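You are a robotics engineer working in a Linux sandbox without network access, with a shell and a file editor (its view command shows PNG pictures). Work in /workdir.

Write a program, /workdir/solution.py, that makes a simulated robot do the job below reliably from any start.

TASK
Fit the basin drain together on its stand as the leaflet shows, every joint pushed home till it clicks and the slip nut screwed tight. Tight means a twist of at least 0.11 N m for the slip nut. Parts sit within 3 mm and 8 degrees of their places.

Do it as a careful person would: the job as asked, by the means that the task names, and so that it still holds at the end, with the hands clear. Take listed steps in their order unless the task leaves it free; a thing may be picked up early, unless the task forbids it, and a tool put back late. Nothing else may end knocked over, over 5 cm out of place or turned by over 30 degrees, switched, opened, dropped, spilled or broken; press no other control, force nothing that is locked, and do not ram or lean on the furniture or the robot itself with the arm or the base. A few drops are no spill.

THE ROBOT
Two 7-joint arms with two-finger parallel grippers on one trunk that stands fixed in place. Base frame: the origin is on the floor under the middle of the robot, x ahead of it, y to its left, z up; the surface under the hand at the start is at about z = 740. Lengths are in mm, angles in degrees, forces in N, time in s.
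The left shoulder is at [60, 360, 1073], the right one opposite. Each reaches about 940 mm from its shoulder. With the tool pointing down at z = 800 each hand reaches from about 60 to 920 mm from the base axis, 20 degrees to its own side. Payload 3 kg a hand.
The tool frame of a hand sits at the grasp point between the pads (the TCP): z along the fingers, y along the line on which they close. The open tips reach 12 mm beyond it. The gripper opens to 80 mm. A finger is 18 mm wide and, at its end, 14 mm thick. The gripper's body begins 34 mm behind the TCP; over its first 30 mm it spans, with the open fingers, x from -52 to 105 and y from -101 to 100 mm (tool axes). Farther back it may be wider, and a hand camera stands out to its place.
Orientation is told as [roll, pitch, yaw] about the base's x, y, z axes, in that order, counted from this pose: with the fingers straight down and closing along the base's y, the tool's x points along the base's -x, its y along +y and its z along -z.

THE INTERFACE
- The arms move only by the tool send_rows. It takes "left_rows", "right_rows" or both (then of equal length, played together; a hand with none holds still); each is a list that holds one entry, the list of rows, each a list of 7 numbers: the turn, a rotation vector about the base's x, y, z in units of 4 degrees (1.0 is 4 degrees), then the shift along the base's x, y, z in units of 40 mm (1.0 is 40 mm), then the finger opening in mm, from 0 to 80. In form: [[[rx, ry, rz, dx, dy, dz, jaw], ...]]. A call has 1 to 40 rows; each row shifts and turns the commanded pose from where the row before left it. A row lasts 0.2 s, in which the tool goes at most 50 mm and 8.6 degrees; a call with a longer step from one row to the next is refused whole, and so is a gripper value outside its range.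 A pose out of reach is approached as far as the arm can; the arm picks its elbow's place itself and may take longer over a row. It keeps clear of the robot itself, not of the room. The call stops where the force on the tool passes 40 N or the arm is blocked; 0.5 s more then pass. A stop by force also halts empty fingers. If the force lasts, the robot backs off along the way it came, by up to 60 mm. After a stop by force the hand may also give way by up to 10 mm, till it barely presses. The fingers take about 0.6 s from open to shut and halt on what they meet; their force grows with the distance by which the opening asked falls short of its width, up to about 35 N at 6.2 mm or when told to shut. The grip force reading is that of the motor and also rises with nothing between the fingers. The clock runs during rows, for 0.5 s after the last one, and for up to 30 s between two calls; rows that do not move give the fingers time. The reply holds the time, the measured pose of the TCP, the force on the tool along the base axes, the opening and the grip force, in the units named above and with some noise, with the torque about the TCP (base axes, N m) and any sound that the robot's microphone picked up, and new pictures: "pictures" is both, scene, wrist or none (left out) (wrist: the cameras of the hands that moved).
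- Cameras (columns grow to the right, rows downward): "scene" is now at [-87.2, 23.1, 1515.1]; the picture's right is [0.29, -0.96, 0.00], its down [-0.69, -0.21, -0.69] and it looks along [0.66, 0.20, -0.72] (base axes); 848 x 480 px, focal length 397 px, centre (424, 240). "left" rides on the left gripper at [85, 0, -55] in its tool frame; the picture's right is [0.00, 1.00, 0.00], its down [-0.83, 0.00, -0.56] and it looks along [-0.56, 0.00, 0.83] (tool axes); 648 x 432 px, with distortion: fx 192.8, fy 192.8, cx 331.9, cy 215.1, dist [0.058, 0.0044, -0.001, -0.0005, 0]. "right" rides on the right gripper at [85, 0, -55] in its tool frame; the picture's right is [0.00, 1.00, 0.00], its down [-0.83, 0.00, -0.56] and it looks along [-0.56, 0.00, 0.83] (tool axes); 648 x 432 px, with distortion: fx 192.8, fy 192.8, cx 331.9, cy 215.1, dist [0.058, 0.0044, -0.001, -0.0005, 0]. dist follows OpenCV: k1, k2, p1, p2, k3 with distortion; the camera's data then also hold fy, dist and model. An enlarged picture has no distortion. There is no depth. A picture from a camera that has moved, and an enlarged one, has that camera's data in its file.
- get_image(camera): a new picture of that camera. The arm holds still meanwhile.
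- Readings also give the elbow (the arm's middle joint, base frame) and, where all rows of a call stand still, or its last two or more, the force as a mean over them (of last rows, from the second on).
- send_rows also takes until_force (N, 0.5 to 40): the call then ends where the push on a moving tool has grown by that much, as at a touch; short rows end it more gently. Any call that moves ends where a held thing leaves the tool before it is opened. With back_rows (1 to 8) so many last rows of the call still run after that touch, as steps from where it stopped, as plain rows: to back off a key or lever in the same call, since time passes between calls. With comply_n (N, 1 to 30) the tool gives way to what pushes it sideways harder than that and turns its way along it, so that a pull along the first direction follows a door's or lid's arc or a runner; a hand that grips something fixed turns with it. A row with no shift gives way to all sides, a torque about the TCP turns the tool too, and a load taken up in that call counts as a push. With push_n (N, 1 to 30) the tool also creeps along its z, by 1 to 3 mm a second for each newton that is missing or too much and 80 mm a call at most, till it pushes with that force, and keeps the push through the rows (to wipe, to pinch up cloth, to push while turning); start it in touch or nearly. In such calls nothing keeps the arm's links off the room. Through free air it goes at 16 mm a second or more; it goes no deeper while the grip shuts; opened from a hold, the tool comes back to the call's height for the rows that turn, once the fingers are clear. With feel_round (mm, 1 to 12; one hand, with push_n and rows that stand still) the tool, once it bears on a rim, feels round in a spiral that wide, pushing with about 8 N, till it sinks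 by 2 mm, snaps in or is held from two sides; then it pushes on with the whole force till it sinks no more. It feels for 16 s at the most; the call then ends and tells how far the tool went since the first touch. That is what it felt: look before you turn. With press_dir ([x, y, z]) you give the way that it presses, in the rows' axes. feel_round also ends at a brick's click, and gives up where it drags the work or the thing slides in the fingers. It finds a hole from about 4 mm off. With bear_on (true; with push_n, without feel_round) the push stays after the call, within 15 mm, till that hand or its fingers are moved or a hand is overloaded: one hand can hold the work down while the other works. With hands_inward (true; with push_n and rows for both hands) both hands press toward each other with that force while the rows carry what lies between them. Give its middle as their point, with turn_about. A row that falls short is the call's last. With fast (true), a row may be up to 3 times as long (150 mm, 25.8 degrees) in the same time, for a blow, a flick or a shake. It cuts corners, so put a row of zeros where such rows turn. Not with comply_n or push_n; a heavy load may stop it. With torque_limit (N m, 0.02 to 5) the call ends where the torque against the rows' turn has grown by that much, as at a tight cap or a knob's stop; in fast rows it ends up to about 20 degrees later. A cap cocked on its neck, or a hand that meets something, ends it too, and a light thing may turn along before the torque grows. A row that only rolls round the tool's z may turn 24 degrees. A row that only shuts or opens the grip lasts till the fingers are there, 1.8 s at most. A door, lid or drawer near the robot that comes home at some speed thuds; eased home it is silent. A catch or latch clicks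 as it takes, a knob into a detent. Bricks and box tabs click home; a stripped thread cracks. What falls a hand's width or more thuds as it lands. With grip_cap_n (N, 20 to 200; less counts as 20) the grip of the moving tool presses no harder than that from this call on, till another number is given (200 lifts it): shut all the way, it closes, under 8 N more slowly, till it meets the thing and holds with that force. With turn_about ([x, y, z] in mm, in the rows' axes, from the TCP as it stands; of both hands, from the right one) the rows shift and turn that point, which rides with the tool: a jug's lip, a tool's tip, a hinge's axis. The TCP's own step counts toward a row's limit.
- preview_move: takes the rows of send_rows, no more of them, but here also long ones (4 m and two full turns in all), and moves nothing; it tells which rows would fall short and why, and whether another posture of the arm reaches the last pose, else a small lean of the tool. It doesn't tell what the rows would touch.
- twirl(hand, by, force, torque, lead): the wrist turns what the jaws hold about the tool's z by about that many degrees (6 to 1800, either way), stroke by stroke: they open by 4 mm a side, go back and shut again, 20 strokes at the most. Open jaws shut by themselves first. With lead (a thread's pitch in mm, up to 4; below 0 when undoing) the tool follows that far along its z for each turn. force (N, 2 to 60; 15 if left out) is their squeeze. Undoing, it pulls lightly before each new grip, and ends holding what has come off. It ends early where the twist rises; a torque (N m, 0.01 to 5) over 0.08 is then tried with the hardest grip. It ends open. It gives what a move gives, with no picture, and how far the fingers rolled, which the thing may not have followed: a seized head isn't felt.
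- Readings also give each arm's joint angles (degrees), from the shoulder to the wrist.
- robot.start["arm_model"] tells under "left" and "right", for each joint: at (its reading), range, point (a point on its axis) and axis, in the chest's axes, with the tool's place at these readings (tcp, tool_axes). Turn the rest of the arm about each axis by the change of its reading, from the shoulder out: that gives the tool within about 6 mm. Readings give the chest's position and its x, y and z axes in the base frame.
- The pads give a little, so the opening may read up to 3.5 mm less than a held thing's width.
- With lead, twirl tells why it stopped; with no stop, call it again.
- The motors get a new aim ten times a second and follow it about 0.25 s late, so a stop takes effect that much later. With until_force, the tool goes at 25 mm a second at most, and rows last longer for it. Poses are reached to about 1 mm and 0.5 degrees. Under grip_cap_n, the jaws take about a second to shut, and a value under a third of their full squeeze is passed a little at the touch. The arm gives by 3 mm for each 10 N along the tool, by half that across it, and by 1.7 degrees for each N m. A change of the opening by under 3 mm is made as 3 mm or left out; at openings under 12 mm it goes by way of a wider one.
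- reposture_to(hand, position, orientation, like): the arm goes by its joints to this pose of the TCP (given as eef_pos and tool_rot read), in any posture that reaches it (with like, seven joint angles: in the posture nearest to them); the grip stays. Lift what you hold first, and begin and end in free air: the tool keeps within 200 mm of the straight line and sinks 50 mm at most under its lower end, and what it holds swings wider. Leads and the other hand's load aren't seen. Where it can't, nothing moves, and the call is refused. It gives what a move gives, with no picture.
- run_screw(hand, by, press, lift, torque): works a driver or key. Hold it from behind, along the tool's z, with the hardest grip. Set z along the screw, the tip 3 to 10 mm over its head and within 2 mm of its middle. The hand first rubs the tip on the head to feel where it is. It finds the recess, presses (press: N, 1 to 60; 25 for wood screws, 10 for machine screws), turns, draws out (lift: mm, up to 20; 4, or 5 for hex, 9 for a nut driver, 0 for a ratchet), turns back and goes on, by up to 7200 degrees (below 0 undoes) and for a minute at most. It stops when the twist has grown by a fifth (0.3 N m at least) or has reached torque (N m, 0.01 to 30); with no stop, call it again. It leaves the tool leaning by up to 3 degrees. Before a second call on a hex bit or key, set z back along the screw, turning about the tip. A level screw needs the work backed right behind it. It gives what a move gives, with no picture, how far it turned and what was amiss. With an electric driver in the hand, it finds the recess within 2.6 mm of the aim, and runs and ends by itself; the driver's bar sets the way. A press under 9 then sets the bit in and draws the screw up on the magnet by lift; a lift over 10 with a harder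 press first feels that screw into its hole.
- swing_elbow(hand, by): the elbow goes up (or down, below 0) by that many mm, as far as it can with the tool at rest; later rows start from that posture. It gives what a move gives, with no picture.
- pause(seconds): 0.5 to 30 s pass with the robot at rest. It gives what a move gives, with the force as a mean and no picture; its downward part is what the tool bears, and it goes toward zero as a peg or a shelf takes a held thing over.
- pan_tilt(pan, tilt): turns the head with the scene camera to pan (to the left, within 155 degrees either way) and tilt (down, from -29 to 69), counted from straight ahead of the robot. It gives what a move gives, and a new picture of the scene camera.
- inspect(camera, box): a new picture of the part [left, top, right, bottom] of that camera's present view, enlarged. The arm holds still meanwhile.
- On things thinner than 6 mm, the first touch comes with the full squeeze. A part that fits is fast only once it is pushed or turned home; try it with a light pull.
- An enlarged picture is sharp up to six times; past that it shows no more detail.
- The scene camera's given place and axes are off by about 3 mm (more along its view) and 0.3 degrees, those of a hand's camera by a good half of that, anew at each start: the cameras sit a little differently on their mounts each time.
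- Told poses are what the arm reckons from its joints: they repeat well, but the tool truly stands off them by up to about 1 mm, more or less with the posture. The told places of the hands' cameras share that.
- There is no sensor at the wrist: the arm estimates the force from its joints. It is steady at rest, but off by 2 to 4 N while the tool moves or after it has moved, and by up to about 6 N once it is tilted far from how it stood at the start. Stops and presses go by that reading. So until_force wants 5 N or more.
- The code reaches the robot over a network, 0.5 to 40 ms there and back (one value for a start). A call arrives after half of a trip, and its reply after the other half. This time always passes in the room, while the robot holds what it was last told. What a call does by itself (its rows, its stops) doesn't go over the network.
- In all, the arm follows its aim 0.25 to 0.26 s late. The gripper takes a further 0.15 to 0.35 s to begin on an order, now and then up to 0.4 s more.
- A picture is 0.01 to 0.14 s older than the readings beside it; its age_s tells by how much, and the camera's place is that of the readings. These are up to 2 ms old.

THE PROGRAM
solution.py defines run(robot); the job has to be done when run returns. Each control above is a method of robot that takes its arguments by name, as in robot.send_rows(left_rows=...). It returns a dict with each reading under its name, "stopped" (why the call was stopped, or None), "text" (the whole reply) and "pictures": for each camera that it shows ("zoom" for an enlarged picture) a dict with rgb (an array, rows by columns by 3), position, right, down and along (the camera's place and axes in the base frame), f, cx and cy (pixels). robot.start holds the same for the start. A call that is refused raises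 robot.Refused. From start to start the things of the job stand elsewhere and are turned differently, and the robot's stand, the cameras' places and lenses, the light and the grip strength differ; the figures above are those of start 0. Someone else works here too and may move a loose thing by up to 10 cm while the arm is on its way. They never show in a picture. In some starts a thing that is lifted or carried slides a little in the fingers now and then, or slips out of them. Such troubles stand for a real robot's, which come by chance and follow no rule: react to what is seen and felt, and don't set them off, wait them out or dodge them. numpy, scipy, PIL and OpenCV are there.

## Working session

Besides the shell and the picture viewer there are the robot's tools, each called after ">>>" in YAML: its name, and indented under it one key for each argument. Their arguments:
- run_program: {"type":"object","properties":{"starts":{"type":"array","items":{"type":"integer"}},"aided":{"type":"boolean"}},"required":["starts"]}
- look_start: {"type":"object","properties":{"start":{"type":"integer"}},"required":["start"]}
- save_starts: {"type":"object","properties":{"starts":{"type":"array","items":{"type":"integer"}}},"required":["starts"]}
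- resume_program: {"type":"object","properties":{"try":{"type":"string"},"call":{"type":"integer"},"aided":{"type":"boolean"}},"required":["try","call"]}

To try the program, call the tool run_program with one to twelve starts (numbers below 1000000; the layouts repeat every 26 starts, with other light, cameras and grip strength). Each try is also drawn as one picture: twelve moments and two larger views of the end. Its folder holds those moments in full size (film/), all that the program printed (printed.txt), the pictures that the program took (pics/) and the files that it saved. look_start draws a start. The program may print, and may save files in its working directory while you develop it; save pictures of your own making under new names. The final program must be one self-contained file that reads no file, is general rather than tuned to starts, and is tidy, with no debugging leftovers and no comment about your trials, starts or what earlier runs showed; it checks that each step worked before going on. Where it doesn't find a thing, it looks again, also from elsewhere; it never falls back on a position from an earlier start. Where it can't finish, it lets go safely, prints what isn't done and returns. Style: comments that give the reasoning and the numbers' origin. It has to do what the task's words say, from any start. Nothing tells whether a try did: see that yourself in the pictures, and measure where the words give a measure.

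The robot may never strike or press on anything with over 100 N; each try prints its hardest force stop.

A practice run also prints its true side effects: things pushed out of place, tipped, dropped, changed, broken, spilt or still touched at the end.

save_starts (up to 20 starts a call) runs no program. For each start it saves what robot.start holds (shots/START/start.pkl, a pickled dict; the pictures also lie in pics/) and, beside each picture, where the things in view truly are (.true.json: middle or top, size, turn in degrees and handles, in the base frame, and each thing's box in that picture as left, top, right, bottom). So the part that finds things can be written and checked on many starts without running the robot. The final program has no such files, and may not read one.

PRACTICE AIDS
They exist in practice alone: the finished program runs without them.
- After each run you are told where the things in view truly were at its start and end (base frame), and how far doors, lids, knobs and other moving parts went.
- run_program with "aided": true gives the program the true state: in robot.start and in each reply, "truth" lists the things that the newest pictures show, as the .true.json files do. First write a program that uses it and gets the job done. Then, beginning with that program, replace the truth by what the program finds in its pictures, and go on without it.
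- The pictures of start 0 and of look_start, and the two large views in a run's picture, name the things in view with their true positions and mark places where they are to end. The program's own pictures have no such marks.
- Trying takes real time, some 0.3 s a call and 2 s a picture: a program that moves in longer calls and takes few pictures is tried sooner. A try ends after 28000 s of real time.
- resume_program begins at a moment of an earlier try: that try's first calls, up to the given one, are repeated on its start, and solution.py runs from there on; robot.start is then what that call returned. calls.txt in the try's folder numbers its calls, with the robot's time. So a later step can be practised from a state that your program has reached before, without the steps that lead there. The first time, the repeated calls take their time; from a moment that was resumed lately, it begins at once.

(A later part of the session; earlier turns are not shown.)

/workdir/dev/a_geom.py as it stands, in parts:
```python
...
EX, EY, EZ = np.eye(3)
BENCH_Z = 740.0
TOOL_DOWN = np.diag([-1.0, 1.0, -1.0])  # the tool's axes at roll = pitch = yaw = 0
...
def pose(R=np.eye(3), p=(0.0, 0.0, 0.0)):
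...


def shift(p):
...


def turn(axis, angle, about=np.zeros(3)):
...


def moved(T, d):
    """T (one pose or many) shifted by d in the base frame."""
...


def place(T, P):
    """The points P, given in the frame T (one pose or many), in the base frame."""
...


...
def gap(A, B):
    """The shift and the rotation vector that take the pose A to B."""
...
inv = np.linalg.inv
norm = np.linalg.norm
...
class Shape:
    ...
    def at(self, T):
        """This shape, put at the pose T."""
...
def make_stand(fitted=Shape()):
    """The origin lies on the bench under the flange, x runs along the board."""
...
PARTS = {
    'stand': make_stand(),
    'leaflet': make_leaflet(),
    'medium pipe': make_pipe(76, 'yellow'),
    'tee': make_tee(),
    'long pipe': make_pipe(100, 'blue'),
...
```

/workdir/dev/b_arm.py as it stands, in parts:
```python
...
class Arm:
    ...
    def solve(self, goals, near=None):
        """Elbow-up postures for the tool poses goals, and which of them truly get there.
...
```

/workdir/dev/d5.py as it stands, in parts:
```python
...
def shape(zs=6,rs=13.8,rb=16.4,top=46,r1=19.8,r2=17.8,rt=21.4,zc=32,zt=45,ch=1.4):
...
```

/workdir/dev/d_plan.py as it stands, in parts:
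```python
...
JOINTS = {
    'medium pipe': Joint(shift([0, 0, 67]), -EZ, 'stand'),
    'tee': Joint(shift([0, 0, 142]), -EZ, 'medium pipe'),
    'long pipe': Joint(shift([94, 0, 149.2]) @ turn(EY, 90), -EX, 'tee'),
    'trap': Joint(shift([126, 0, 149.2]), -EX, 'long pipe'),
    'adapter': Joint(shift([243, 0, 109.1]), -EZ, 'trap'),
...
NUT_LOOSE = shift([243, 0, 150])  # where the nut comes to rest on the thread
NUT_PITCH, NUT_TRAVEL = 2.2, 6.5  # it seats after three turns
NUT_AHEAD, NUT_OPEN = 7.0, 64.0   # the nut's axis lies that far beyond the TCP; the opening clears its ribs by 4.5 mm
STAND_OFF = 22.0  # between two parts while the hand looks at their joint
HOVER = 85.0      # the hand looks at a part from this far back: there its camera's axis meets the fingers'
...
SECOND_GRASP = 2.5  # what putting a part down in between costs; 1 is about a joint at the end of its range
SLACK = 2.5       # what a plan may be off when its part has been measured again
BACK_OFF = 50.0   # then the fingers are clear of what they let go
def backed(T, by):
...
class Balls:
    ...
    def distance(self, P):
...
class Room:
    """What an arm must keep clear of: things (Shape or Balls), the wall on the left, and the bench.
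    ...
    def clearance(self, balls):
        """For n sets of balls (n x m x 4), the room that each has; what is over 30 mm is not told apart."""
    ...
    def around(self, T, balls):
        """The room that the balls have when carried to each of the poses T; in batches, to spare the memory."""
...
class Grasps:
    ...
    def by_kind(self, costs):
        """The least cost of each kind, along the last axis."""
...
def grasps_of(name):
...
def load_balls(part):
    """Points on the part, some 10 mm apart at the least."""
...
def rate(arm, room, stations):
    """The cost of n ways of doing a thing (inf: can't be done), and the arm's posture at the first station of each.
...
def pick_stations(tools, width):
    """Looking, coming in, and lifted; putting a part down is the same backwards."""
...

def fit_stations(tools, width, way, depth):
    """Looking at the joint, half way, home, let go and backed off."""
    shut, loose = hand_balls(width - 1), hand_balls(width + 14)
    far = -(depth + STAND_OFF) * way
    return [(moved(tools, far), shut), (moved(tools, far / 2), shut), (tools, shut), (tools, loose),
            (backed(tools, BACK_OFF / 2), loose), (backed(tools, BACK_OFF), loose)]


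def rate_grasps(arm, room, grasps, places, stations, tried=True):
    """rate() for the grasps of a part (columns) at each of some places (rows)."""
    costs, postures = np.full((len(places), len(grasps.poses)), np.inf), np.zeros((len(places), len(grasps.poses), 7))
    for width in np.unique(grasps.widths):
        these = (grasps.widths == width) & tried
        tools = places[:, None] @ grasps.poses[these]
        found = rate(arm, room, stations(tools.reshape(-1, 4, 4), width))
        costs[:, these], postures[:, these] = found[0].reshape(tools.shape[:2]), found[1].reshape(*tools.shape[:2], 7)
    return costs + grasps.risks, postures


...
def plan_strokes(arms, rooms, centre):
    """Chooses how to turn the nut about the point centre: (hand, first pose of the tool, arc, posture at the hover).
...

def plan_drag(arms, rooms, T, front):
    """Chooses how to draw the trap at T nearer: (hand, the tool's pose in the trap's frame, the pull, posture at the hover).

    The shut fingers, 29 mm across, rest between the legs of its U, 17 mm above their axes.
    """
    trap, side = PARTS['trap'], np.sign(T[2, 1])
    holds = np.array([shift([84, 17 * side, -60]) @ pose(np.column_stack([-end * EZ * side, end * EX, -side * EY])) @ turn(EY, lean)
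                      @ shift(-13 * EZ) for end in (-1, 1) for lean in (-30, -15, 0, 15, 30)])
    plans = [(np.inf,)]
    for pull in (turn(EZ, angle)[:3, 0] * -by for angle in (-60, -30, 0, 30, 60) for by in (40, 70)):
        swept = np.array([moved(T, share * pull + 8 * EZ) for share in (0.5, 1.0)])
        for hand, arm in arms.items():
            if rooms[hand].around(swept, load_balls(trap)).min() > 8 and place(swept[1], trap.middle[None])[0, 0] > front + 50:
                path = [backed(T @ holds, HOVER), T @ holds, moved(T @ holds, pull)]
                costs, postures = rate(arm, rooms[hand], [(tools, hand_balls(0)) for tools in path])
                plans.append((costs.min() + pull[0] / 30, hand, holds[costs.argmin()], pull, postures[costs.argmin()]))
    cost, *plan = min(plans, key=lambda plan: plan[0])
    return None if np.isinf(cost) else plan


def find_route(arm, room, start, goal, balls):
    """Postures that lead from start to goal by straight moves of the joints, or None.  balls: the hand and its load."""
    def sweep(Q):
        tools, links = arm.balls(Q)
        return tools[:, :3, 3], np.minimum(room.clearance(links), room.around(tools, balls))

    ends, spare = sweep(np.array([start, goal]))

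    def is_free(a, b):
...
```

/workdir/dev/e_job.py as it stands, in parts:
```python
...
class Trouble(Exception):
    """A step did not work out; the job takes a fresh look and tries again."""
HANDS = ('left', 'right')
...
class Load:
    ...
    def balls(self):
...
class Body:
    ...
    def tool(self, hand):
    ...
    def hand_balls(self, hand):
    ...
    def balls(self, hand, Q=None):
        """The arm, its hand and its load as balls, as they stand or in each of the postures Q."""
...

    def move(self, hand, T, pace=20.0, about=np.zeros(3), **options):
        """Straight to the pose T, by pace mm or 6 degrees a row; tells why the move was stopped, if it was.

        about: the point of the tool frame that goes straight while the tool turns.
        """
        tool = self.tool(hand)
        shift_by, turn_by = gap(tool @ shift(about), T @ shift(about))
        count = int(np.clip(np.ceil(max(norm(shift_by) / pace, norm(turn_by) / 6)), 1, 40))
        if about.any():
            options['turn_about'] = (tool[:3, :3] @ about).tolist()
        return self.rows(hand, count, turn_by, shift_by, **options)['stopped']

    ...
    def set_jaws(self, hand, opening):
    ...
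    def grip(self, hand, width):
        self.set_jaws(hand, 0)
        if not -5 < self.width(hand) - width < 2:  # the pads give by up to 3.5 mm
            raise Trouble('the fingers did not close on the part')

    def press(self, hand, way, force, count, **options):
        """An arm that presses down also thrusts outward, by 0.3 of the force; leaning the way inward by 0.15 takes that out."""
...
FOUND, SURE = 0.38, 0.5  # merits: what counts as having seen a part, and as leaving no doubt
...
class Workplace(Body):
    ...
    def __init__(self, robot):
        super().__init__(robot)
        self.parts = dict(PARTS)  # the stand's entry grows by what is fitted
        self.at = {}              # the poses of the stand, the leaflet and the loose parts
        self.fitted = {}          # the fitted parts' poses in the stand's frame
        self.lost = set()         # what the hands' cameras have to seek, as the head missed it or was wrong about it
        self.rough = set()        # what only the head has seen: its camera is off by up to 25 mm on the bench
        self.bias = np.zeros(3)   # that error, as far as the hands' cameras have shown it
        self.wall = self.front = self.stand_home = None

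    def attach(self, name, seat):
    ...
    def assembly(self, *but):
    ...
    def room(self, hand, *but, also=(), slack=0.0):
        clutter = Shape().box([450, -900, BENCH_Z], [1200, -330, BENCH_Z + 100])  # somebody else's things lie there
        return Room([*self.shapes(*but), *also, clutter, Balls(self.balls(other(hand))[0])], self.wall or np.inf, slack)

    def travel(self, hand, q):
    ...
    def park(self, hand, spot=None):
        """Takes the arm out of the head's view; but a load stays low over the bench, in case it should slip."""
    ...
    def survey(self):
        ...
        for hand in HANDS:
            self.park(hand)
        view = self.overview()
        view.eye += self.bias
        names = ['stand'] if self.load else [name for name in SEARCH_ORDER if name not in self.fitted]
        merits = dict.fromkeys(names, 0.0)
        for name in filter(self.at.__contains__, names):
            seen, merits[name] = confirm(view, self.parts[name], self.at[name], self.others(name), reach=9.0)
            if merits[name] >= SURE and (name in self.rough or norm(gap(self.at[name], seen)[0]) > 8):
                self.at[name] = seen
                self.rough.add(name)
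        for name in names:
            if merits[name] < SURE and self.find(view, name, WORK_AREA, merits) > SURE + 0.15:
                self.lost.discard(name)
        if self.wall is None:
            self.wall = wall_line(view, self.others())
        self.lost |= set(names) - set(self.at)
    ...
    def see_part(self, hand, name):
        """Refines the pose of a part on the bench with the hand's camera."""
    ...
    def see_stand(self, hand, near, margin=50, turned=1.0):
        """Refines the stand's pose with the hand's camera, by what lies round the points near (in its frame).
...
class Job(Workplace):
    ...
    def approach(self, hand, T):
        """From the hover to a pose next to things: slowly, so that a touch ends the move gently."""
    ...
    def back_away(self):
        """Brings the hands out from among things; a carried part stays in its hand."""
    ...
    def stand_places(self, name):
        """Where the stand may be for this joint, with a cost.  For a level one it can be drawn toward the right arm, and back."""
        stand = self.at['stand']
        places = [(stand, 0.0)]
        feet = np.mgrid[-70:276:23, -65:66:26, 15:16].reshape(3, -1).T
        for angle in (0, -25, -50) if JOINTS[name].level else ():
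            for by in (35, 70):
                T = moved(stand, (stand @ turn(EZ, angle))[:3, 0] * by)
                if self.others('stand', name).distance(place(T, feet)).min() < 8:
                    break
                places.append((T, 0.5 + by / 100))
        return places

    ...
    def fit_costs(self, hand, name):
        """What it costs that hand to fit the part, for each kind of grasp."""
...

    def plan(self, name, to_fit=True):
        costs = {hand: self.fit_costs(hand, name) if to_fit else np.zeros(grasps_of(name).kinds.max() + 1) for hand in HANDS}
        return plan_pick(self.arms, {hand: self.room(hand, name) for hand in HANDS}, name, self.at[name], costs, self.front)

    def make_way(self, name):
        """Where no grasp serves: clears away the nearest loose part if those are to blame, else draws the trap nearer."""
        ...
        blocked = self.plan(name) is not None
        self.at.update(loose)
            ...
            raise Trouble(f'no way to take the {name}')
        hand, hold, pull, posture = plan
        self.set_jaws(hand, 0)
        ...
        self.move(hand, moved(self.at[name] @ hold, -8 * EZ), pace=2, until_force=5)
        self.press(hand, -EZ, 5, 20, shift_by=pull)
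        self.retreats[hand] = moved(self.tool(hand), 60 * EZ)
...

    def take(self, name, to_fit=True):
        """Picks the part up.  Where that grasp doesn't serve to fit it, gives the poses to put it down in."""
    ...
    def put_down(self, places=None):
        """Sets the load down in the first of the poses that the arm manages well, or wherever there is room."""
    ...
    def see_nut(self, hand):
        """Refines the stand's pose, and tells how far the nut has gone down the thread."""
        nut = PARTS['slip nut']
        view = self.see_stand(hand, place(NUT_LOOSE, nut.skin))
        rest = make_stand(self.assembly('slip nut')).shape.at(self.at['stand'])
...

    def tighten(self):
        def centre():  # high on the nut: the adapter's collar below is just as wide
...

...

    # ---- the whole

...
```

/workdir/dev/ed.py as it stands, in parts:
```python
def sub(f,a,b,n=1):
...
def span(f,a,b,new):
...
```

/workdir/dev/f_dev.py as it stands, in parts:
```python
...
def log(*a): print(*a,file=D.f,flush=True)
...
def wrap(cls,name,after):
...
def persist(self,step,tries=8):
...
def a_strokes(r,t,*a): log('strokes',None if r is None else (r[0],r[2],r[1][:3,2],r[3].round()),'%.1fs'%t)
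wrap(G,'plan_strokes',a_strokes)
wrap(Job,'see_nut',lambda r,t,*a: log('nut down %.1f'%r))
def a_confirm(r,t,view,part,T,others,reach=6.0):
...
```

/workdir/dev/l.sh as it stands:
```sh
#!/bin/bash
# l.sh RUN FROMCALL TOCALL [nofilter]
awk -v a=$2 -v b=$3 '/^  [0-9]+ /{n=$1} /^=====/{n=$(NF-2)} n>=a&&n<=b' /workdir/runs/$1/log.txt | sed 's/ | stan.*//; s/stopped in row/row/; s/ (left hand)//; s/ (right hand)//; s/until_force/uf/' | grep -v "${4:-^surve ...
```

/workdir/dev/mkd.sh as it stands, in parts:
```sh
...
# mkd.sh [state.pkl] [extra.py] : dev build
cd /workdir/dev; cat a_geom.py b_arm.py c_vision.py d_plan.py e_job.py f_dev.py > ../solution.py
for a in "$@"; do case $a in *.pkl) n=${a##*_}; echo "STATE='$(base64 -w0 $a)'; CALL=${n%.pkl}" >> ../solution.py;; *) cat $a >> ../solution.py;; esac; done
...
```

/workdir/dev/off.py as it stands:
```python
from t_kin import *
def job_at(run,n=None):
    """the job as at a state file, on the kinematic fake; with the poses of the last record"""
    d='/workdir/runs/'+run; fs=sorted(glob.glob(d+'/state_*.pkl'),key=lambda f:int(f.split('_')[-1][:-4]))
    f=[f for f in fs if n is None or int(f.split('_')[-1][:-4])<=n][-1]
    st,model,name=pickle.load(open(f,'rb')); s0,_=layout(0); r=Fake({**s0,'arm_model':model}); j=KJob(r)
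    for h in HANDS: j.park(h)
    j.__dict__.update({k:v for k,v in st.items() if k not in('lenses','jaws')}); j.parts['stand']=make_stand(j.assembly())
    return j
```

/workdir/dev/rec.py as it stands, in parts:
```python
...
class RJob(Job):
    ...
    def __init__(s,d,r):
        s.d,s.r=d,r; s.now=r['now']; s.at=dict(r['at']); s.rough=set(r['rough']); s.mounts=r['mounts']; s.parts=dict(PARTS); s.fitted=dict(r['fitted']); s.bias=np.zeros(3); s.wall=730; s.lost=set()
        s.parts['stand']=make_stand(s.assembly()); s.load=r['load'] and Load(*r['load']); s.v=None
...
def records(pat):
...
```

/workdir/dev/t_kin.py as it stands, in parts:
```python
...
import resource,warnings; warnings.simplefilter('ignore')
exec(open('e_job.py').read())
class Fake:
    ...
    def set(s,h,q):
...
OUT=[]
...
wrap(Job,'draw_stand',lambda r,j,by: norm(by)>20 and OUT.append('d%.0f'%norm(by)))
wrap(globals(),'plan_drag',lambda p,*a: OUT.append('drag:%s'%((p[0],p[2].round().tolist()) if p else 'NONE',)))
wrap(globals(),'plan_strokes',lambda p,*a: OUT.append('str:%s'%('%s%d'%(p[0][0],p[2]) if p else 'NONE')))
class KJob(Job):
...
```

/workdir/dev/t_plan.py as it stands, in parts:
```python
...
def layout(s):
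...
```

```bash
cd /workdir/dev; grep -m2 "out of reach" ../runs/030_start53/log.txt | sed 's/.*\[.right hand/right hand/' | cut -c1-330; grep -l "out of reach" ../runs/0[23]*/log.txt; python3 - <<'E'
from rec import *
o={}
for d,r in records('0[23][09]*'):
    if r['kind']=='dip':
        q=np.array(r['now'][r['hand']+'_joint angles']); o.setdefault(r['load'][1],[]).append(int(q[3]))
        if d.endswith('030_start53') and r['load'][1]=='trap': print(q)
print({k:sorted(v)[:8] for k,v in o.items()})
E
W=200 ./l.sh 030_start10 160 215 '^survey\|^search [mlsc]' | grep -A9 "plan trap None" | tail -9 | cut -c1-170
```

```text
right hand out of reach, approached as far as the arm can: row 2 (row 2: the arm is stretched; short by 0.0 mm and 0.0 degrees)'] trap [743, 165, 839] y-178.0 t90 | stan [732, 262, 764] y-82.0 t0
right hand out of reach, approached as far as the arm can: row 1 (row 1: the arm is stretched; short by 0.0 mm and 0.0 degrees)'] trap [743, 165, 838] y-179.0 t90 | stan [732, 263, 764] y-82.0 t0
../runs/023_start36/log.txt
../runs/029_start14/log.txt
../runs/029_start6/log.txt
../runs/030_start10/log.txt
../runs/030_start53/log.txt
[ 52.   77.2 -13.   36.5 -63.3  46.4   1.4]
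{'medium pipe': [59, 62, 65, 68, 68, 69, 69, 69], 'tee': [55, 61, 61, 61, 61, 61, 71, 76], 'long pipe': [25, 46, 54, 54, 54, 54, 55, 56], 'trap': [36, 41, 46, 46, 46, 51, 54, 56], 'adapter': [64, 66, 66, 68, 69, 69, 69, 71], 'tailpiece': [59, 60, 64, 64, 64, 66, 67, 68], 'slip nut': [46, 61, 62, 63, 64, 66, 66, 68], 'short pipe': [56, 62, 68, 69, 70, 71, 71, 72], 'cap': [46, 56, 67, 67, 76, 86, 88, 89]}
 177 send r t296 [ 449.8 -329.9 1150. ] [ 0.1 -0.1 0. ] F [ 0.8 -0.4 -0.3] w0.0 
 178 repo r t298 [ 662.5 -225.6 1090.8] [ 0.1 -0.1 80.5] F [ 0.5 -2.1 0.1] w0.0 dq1 
 179 repo r t300 [779.2 -89.2 883.8] [ -0.4 -0.2 160.7] F [ 0.7 -1.2 0.6] w0.0 dq1 
search trap v180 m0.61 [790.1 -81.5 768.2] err[-0.9 -0.5 -0.8] 1.0s
 181 send r t303 [775.8 -90.2 823.6] [ -0.2 0.1 160.6] F [ 1.6 -1.2 1.8] w0.0 
 182 send r t306 {'uf': 5} [776.2 -89.8 797.4] [ -0.2 0.1 160.1] F [ 1.2 -1. 1.3] w0.0 ['row 16: FORCE'] trap [791, -81, 768] y160.0 t90
 183 send r t311 {'push_n': 5} [706. -89.3 796.2] [ -0.3 0.3 160. ] F [2.2 0. 5.5] w0.0 trap [726, -81, 769] y159.0 t92
 184 send r t313 [705. -90.5 853.7] [ -0.1 0.2 160.1] F [0.2 0.3 0.3] w0.0 
 185 repo r t315 [ 619.7 -226.3 1056.7] [-0.2 0.4 80.1] F [ 1.6 -1.3 1.1] w0.0 dq1 
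```

```bash
cd /workdir/dev; cat > o1.py <<'E'
from off import *
for run,n,name in(('030_start17',460,'cap'),('030_start14',420,'short pipe')):
    j=job_at(run,n); g=grasps_of(name); T=j.at[name]
    for h in HANDS:
        for sl in(0,2,4,6):
            c=rate_grasps(j.arms[h],j.room(h,name,slack=sl),g,T[None],pick_stations)[0]; print(h,sl,np.isfinite(c).sum(),end='; ')
        room=j.room(h,name); tools=T@g.poses; st=pick_stations(tools,g.widths[0]); gaps=np.array([room.around(t,b) for t,b in st]); ok=gaps.min(0)>0
        print('hand ok',ok.sum(),'best',gaps.min(0).max().round(1))
        if ok.any():
            Q,r=j.arms[h].solve(st[0][0][ok]); Q2,r2=j.arms[h].solve(tools[ok],Q); cl=np.minimum(room.clearance(j.arms[h].balls(Q)[1]),room.clearance(j.arms[h].balls(Q2)[1]))
            for t,a,b,c,q in list(zip(tools[ok],r,r2,cl,Q2))[:8]: print('   z',t[:3,2],'x',t[:3,0],a,b,c.round(),q.round())
E
python3 o1.py
```

```text
left 0 0; left 2 27; left 4 38; left 6 40; hand ok 3 best 1.8
   z [-0.01 -0.01 -1.  ] x [-0.71 -0.71  0.02] True True -9.0 [-22.  60.   0.  72.   0.  49.  23.]
   z [-0.01 -0.01 -1.  ] x [-0.5  -0.87  0.02] True True -9.0 [-22.  60.   0.  71.   0.  49.  38.]
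   z [-0.01 -0.01 -1.  ] x [ 0.71  0.71 -0.02] True True -9.0 [ -22.   60.    0.   71.    0.   49. -157.]
right 0 0; right 2 0; right 4 0; right 6 0; hand ok 3 best 1.8
   z [-0.01 -0.01 -1.  ] x [-0.71 -0.71  0.02] False False 30.0 [53. 76.  7. 36. -8. 31. 12.]
   z [-0.01 -0.01 -1.  ] x [-0.5  -0.87  0.02] False False 30.0 [53. 76.  7. 36. -8. 31. -3.]
   z [-0.01 -0.01 -1.  ] x [ 0.71  0.71 -0.02] False False 30.0 [  53.   76.    7.   36.   -8.   31. -168.]
left 0 0; left 2 8; left 4 10; left 6 10; hand ok 0 best -0.0
right 0 0; right 2 8; right 4 10; right 6 10; hand ok 0 best -0.0
```

```bash
cd /workdir/dev; cat > e1.py <<'E'
from ed import *
p='d_plan.py'; f='e_job.py'
sub(p,'NUT_AHEAD, NUT_OPEN = 7.0, 64.0   # the nut\'s axis lies that far beyond the TCP; the opening clears its ribs by 4.5 mm',
      'NUT_AHEAD, NUT_OPEN = 4.0, 64.0   # the pads\' middle lies that far beyond the TCP; the opening clears the ribs by 4.5 mm\nASTRIDE = 22.0    # with that opening the fingertips sit astride a part that lies, and on the rim of one that stands')
span(p,'def fit_stations','def rate_grasps','''def fit_stations(tools, width, way, depth):
    """Looking at the joint, half way, home, let go and backed off.

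    To push with 30 N the arm has to aim 20 mm beyond home, as it gives, and so does the arm that holds the stand.
    """
    shut, loose = hand_balls(width - 1), hand_balls(width + 14)
    far = -(depth + STAND_OFF) * way
    return [(moved(tools, far), shut), (moved(tools, far / 2), shut), (tools, shut), (moved(tools, 20 * way), shut[-3:]),
            (tools, loose), (backed(tools, BACK_OFF / 2), loose), (backed(tools, BACK_OFF), loose)]


''')
span(p,'def plan_drag','def find_route','''def plan_drag(arms, rooms, name, T, fit_costs, front):
    """Chooses how to draw the part at T to where it can be taken, with the fingertips pressing on it.

    Gives (hand, the tool's pose in the part's frame, the pull, posture at the hover).
    """
    part, grasps, balls = PARTS[name], grasps_of(name), hand_balls(ASTRIDE)
    middle = place(T, part.middle[None])[0]
    tools = np.array([shift(middle) @ turn(EZ, a) @ pose(TOOL_DOWN) @ turn(EY, lean) @ shift(-13 * EZ)
                      for a in range(0, 360, 15) for lean in (-30, -15, 0, 15, 30)])
    alone = Room([part.shape.at(T)], floor=-np.inf)
    heights = np.array([alone.around(moved(tools, height * EZ), balls) > 0 for height in range(70)]).argmax(0)
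    tools = moved(tools, np.outer(heights, EZ))

    def worth(end):
        """What taking the part costs there; where that can't be done yet, nearer is better."""
        takes = {hand: grasps.by_kind(rate_grasps(arms[hand], rooms[hand], grasps, end[None], pick_stations)[0][0]) for hand in arms}
        return min(end[0, 3] / 30, *((takes[hand] + np.minimum(fit_costs[hand], 2 * SECOND_GRASP)).min() for hand in arms))

    plans = [(np.inf,)]
    for way in (turn(EZ, angle)[:3, 0] for angle in range(0, 360, 30)):
        for by in (35, 70, 105):
            pull = by * way
            swept = np.array([moved(T, pull - back * way + 8 * EZ) for back in (0, 17)])
            if rooms['left'].around(swept, load_balls(part)).min() < 4 or middle[0] + pull[0] < front + part.size / 2:
                break
            path = [(poses, balls) for poses in (backed(tools, HOVER), tools, moved(tools, pull / 2), moved(tools, pull))]
            then = functools.cache(lambda: worth(moved(T, pull)) + by / 100)
            for hand, arm in arms.items():
                costs, postures = rate(arm, rooms[hand], path)
                best = (costs + heights / 3).argmin()  # the lower the tips sit, the better they hold
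                if np.isfinite(costs[best]):
                    plans.append((costs[best] + heights[best] / 3 + then(), hand, inv(T) @ tools[best], pull, postures[best]))
    cost, *plan = min(plans, key=lambda plan: plan[0])
    return None if np.isinf(cost) else plan


''')
sub(f,'''    def move(self, hand, T, pace=20.0, about=np.zeros(3), **options):
        """Straight to the pose T, by pace mm or 6 degrees a row;''','''    def move(self, hand, T, pace=20.0, spin=6.0, about=np.zeros(3), **options):
        """Straight to the pose T, by pace mm or spin degrees a row;''')
sub(f,'norm(turn_by) / 6)','norm(turn_by) / spin)')
sub(f,'if merits[name] >= SURE and (name in self.rough or norm(gap(self.at[name], seen)[0]) > 8):','if merits[name] >= SURE and norm(gap(self.at[name], seen)[0]) > 6:')
sub(f,'''        self.wall = self.front = self.stand_home = None
''','''        self.slack = 0.0          # how much of the room wanted the present plan gives up
        self.wall = self.front = self.stand_home = None
''')
sub(f,'self.wall or np.inf, slack)','self.wall or np.inf, self.slack + slack)')
sub(f,'for by in (35, 70):','for by in (35, 70, 105):')
span(f,'    def plan(self, name','        hand, hold, pull, posture = plan','''    def plan(self, name, to_fit=True, planner=plan_pick):
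        """Where nothing can be done with all the room wanted, some of that is given up."""
        for self.slack in (0.0, SLACK):
            costs = {hand: self.fit_costs(hand, name) if to_fit else np.zeros(grasps_of(name).kinds.max() + 1) for hand in HANDS}
            if any(np.isfinite(costs[hand]).any() for hand in HANDS):
                plan = planner(self.arms, {hand: self.room(hand, name) for hand in HANDS}, name, self.at[name], costs, self.front)
                if plan:
                    return plan
        return None

    def make_way(self, name):
        """Where no grasp serves: clears away the nearest loose part if those are to blame, else draws the part aside."""
        loose = {part: self.at.pop(part) for part in list(self.at) if part in JOINTS and part != name}
        blocked = self.plan(name) is not None
        self.at.update(loose)
        if blocked:
            ends = place(np.array([self.at[name], self.at['stand'] @ JOINTS[name].seat]), PARTS[name].middle[None])[:, 0]
            for part in sorted(loose, key=lambda part: PARTS[part].shape.at(loose[part]).distance(ends).min()):
                if part not in self.cleared and self.plan(part, to_fit=False):
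                    self.cleared.add(part)
                    self.take(part, to_fit=False)
                    return self.put_down()
        plan = self.plan(name, planner=plan_drag)
        if plan is None:
            raise Trouble(f'no way to take the {name}')
''')
sub(f,'''        self.set_jaws(hand, 0)
        self.travel(hand, posture)
        self.see_part(hand, name)
        self.move(hand, backed(self.at[name] @ hold, 25))''','''        self.set_jaws(hand, ASTRIDE)
        self.travel(hand, posture)
        self.see_part(hand, name)
        self.move(hand, backed(self.at[name] @ hold, 25))''')
sub(f,"self.press(hand, -EZ, 5, 20, shift_by=pull)","self.press(hand, -EZ, 5, 30, shift_by=pull)")
sub(f,"view = self.see_stand(hand, place(NUT_LOOSE, nut.skin))","view = self.see_stand(hand, place(NUT_LOOSE, nut.skin), turned=4.0)")
span(f,'    def tighten(self)','    # ---- the whole','''    def wind(self, hand, first, arc, down):
        """Turns the nut on by some 300 degrees, in strokes from the pose first less down; tells whether it came tight.

        The torque's reading wanders by up to 0.3 N m, so a rise of 0.4 N m is at least the 0.11 asked.
        It counts only where it stops two strokes running at their outset.  They are slow, as the stop
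        comes 0.25 s late, and from about 1 N m on the stand turns along.
        """
        axis, stalls, turned = NUT_AHEAD * EZ, 0, 0.0
        self.approach(hand, moved(first, -down * EZ))
        for _ in range(300 // arc + 4):
            self.grip(hand, 54)
            start = self.tool(hand)
            stopped = self.move(hand, turn(EZ, -arc, place(start, axis[None])[0]) @ start, spin=2, about=axis, torque_limit=0.4)
            angle = norm(gap(start, self.tool(hand))[1])
            turned, stalls = turned + angle, stalls + 1 if stopped and angle < 12 else 0
            self.set_jaws(hand, NUT_OPEN)
            self.move(hand, moved(first, -min(down + NUT_PITCH * turned / 360, NUT_TRAVEL) * EZ), about=axis)
            if stalls == 2 or turned > 280 and not stopped:
                break
        self.back_away()
        return stalls == 2

    def tighten(self):
        def centre():  # high on the nut: the adapter's collar below is just as wide
            return place(self.at['stand'] @ NUT_LOOSE, np.zeros((1, 3)))[0] * [1, 1, 0] + (BENCH_Z + NUT_LOOSE[2, 3] + 14) * EZ

        stand = make_stand(self.assembly('slip nut')).shape.at(self.at['stand'])
        for self.slack in (0.0, SLACK):
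            plan = plan_strokes(self.arms, {hand: self.room(hand, 'stand', also=[stand]) for hand in HANDS}, centre())
            if plan:
                break
        else:
            raise Trouble('no way to turn the slip nut')
        hand, first, arc, posture = plan
        was, stalled = centre(), False
        self.travel(hand, posture)
        for _ in range(8):  # the strokes nudge the stand, so it is looked at again and again
            self.set_jaws(hand, 72)
            down = float(np.clip(self.see_nut(hand), 0, NUT_TRAVEL))
            if stalled and down > NUT_TRAVEL - 2.5:
                return
            stalled = self.wind(hand, moved(first, centre() - was), arc, down)
        raise Trouble('the slip nut did not come tight')

''')
sub('t_kin.py',"wrap(globals(),'plan_drag',lambda p,*a:","wrap(globals(),'plan_drag',lambda p,*a,**k:")
sub('rec.py',"s.lost=set()","s.lost=set(); s.slack=0")
sub(f,"def plan(self, name, to_fit=True, planner=plan_pick):","def plan(self, name, to_fit=True, drag=False):")
sub(f,"plan = planner(self.arms, {hand: self.room(hand, name) for hand in HANDS}, name, self.at[name], costs, self.front)","rooms = {hand: self.room(hand, name) for hand in HANDS}\n                plan = (plan_drag if drag else plan_pick)(self.arms, rooms, name, self.at[name], costs, self.front)")
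sub(f,"self.plan(name, planner=plan_drag)","self.plan(name, drag=True)")
sub('f_dev.py',"wrap(G,'plan_strokes',a_strokes)","wrap(G,'plan_strokes',a_strokes)\nwrap(G,'plan_drag',lambda r,t,*a: log('drag',r and (r[0],r[2],r[3].round()),'%.1fs'%t))")
E
python3 e1.py; cat > o1.py <<'E'
from off import *
def go(run,n,name,change=None):
    j=job_at(run,n); OUT.clear(); t=time.time()
    if change: change(j)
    print(run,j.persist(functools.partial(j.fit,name),tries=1),' '.join(OUT),'%.0fs'%(time.time()-t))
go('030_start17',460,'cap'); go('030_start14',420,'short pipe'); go('030_start53',256,'trap')
E
python3 o1.py; ./both.sh t_kin.py 1 10 11 14
```

```text
030_start17 None cap:NONE cap:l 5s
030_start14 None sho:NONE sho:l 10s
030_start53 no settled way to take the trap tra:NONE tra:NONE tra:NONE tra:NONE drag:('left', [30.0, 17.0, 0.0]) tra:NONE tra:NONE tra:NONE tra:NONE drag:('left', [-17.0, 30.0, 0.0]) tra:NONE tra:NONE tra:NONE tra:NONE drag:('left', [0.0, 35.0, 0.0]) tra:NONE tra:NONE tra:NONE tra:NONE drag:('left', [0.0, 35.0, 0.0]) tra:NONE tra:NONE tra:NONE tra:NONE drag:('left', [0.0, 35.0, 0.0]) 187s
1 med:l> med:l tee:l> tee:l lon:r d35 d35 tra:l> tra:r d35 d35 ada:l tai:l sli:l str:l60 sho:l cap:l slid0 258 calls 46s 156MB
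10 med:l tee:l> tee:l lon:r d35 d35 tra:NONE tra:NONE tra:NONE tra:NONE drag:('right', [-61.0, -35.0, 0.0]) tra:r ada:l tai:l sli:l str:l60 sho:l cap:l slid0 234 calls 83s 156MB
11 med:l tee:l> tee:l lon:r d35 d35 tra:r> tra:r d35 d35 ada:r tai:l sli:l str:l60 sho:l cap:l slid0 239 calls 42s 153MB
14 med:l tee:l> tee:l lon:r d35 d35 tra:r> tra:r d35 d35 ada:l tai:l sli:l str:l60 sho:l cap:l slid0 245 calls 36s 155MB
```

```bash
cd /workdir/dev; ls ../runs/030_start53/v25*; python3 - <<'E'
import cv2,glob
f=sorted(glob.glob('/workdir/runs/030_start53/v25*'))[0]; im=cv2.imread(f); print(im.shape); cv2.imwrite('m.png',im[:, 300:1200])
E
cat > o2.py <<'E'
from off import *
j=job_at('030_start53',256); print({k:(v[:3,3].round(),v[:3,0].round(2),v[:3,2].round(2)) for k,v in j.at.items() if k in('trap','stand','leaflet')})
for s in(1,11,14):
    st,at=layout(s); j=KJob(Fake(st))
    for h in HANDS: j.park(h)
    j.at=at; j.wall={1:830}.get(s,731); j.front=520
    for n in('medium pipe','tee','long pipe'): j.at.pop(n); j.attach(n,JOINTS[n].seat)
    g=grasps_of('trap'); t=g.by_kind(rate_grasps(j.arms['right'],j.room('right','trap'),g,at['trap'][None],pick_stations)[0][0]); f=j.fit_costs('right','trap')
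    k=(t+f).argmin(); print(s,'direct',t[k].round(2),f[k].round(2),'risk',g.risks[k],'best take',t.min().round(2),'best fit',f.min().round(2))
E
python3 o2.py
```

```text
../runs/030_start53/v252.jpg
(480, 1458, 3)
{'stand': (array([718., 362., 741.]), array([ 0.1 , -0.99,  0.  ]), array([-0.,  0.,  1.])), 'leaflet': (array([968., 348., 754.]), array([ 0.99, -0.15, -0.  ]), array([ 0.  , -0.02,  1.  ])), 'trap': (array([903., 296., 765.]), array([-0.02, -1.  ,  0.  ]), array([ 0.99, -0.02, -0.12]))}
1 direct inf inf risk 0.0 best take inf best fit 1.88
11 direct inf inf risk 0.0 best take 0.02 best fit 1.8
14 direct inf inf risk 0.0 best take 0.18 best fit 1.81
```

View /workdir/dev/m.png

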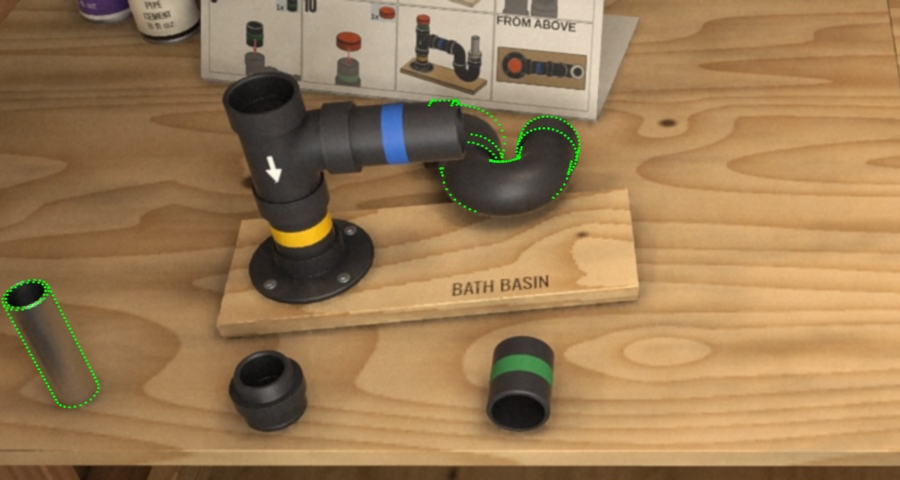

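```bash
cd /workdir/dev; for r in 12 8; do sed -i -E "s/moved\(tools, [0-9]+ \* way\), shut/moved(tools, $r * way), shut/" d_plan.py; echo $r; python3 o2.py | tail -3; done; sed -i -E "s/moved\(tools, [0-9]+ \* way\), shut/moved(tools, 12 * way), shut/; s/aim 20 mm beyond home/aim 12 mm beyond home/" d_plan.py; grep -h "out of reach" ../runs/030_start10/log.txt ../runs/029_start6/log.txt | cut -c1-200 | sed 's/right hand out of reach, approached as far as the arm can//' | head -5
```

```text
12
1 direct inf inf risk 0.0 best take inf best fit 1.86
11 direct inf inf risk 0.0 best take 0.02 best fit 1.76
14 direct inf inf risk 0.0 best take 0.18 best fit 1.78
8
1 direct inf inf risk 0.0 best take inf best fit 1.85
11 direct 1.17 4.3 risk 0.0 best take 0.02 best fit 1.59
14 direct inf inf risk 0.0 best take 0.18 best fit 1.63
  220 send r t377  [766.1 215.2 890.8] [-78.3  -1.2  95.5] F [ 3.5  0.2 -3. ] w71.3 [': row 1 (row 1: joint 2, 4 at its end (1 is at the should
  162 send r t288  [ 791.  -180.4  801.8] [-20.5  17.6  24.2] F [-1.7 -2.4 -3.2] w54.7 [': row 3 (row 3: the arm is stretched; short by 6.0 mm 
  163 send r t290 {'until_force': 5} [ 783.9 -182.1  795.5] [-19.8  19.3  24.2] F [ 0.  -2.3 -3.4] w54.7 [': row 8 (row 8: the arm is stretched
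  165 send r t293  [ 783.9 -179.4  802.5] [-19.8  19.2  24.2] F [-0.1 -3.4 -3.1] w70.7 [': row 1 (row 1: the arm is stretched; short by 9.0 mm 
```

```bash
cd /workdir/dev; sed 's/med:l //; s/tee:l> tee:l //; s/slid.*//; s/sho:l cap:l//' kin.txt | cut -c1-110; grep -h "^plan trap" ../runs/030_start1[14]/log.txt | cut -c1-170
```

```text
0 lon:r tra:r ada:l tai:l sli:l str:r60  
1 med:l> lon:r d35 d35 tra:l> tra:r d35 d35 ada:l tai:l sli:l str:l60  
2 lon:r tra:r ada:r tai:l sli:l str:r60  
3 lon:r tra:r ada:r tai:l sli:l str:r60  
4 tee:l> lon:r tra:r ada:l tai:l sli:l str:r60  
5 tee:l> lon:r tra:r ada:l tai:l sli:l str:r60  
6 tee:l> lon:r tra:r ada:l tai:l sli:l str:r60  
7 lon:r tra:r d35 d35 ada:l tai:l sli:l str:r60  
8 lon:r tra:r ada:l tai:l sli:l str:r60  
9 tee:l> lon:r tra:r ada:l tai:l sli:l str:r60  
10 lon:r tra:NONE tra:NONE drag:('right', [-70.0, -0.0, -0.0]) tra:r ada:l tai:l sli:l str:l60  
11 lon:r d35 d35 tra:r> tra:r ada:r tai:l sli:l str:l60  
12 tee:l> lon:r tra:r> tra:r ada:r tai:l sli:l str:r45  
13 tee:l lon:r tra:r ada:l tai:l sli:l str:r60  
14 lon:r d35 d35 tra:r> tra:r ada:l tai:l sli:l str:l60  
15 lon:r tra:r> tra:r ada:l tai:l sli:l str:r60  
16 lon:r d35 d35 tra:r d70 d70 ada:r tai:l sli:l str:r60  
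17 lon:r tra:r> tra:r ada:l tai:l sli:l str:r45  
18 tee:l lon:r tra:r ada:l tai:l sli:l str:r60  
19 lon:r tra:r> tra:r ada:l tai:l sli:l str:r45  
20 tee:l lon:r tra:r d35 d35 ada:l tai:l sli:l str:l60  
21 lon:r tra:r ada:r tai:l sli:l str:l60  
22 lon:r tra:r> tra:r ada:l tai:l sli:l str:r60  
23 tee:l lon:r tra:r d35 d35 ada:l tai:l sli:l str:r60  
24 tee:l> lon:r tra:r> tra:r ada:r tai:l sli:l str:r60  
25 lon:r tra:r d70 d70 ada:l tai:l sli:l str:r60  
plan trap ('right', 'hold', array([ 9. , -8.7, -2.3]), 'z', array([ 0.2,  0.1, -1. ]), 'q', array([  21.,   50.,    1.,   78.,    3.,   37., -101.]), array([ 777.9, -107.
plan trap ('right', 'hold', array([12.4, -7.7,  3.2]), 'z', array([-0.1,  0.5, -0.9]), 'q', array([  6.,  55.,   4.,  70.,  32.,  62., -64.]), None) 0.2s
plan trap ('right', 'hold', array([ 7.8, -8.2, -3.4]), 'z', array([ 0.4, -0.1, -0.9]), 'q', array([ 30.,  54.,  -4.,  72., -22.,  39., -46.]), array([737.2, -32.6, 768.3]
plan trap ('right', 'hold', array([11.3, -8. ,  3.3]), 'z', array([-0.2,  0.4, -0.9]), 'q', array([ 14.,  54.,   3.,  69.,  27.,  64., -54.]), None) 0.4s
```

```bash
cd /workdir/dev; grep -n "force" ../runs/029_start22/log.txt | grep -v "until_force" | cut -c1-260; grep "force" ../runs/029_start22/log.txt | grep -c "passed\|40 N"; grep -n "stopped" ../runs/029_start22/log.txt | grep -v "FORCE\|torque" | cut -c1-250; for s in 19:148 9:403 3:61; do W=200 ./l.sh 030_start${s%:*} $((${s#*:}-3)) ${s#*:} '^survey\|repo' | grep "search\|FORCE"; done
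```

```text
100:  84 send l t156 {'push_n': 30} [744.8 283.8 932.3] [ 0.   0.1 64.1] F [-1.  -0.9  1. ] w56.7 ['heard: snap', 'stopped in row 3 (left hand): the force on the tool passed its limit at 40 N (the readings are from after the stop)'] tee [746, 268, 882] y-86.0 
1
100:  84 send l t156 {'push_n': 30} [744.8 283.8 932.3] [ 0.   0.1 64.1] F [-1.  -0.9  1. ] w56.7 ['heard: snap', 'stopped in row 3 (left hand): the force on the tool passed its limit at 40 N (the readings are from after the stop)'] tee [746, 268, 88
search trap v146 m0.79 [ 812.1 -137.2 768.8] err[ 2.1 -2.2 -0.2] 1.5s
 148 send r t260 {'uf': 14} [821.5 -64.5 816.8] [-14.5 0.2 114.3] F [ 0.4 -0.9 2.4] w76.4 ['row 3: FORCE'] trap [774, -41, 769] y-160.0 t92
search cap v401 m0.68 [692.8 591.2 748.6] err[-0.2 2.2 -1.4] 0.4s
 403 send l t713 {'uf': 14} [692.3 591.3 772.4] [ 0.2 0.6 45.3] F [ 0.7 0.1 -0.1] w75.0 ['row 4: FORCE'] cap [640, 621, 750] y12.0 t0
search tee v059 m0.71 [601.9 413.7 770.3] err[-23.1 -16.3 1.3] 1.2s
 61 send l t110 {'uf': 14} [615.1 472. 793.9] [-18.5 28.7 81.6] F [ 0.5 -2.1 0.8] w76.7 ['row 4: FORCE'] tee [669, 443, 768] y-174.0 t90
```

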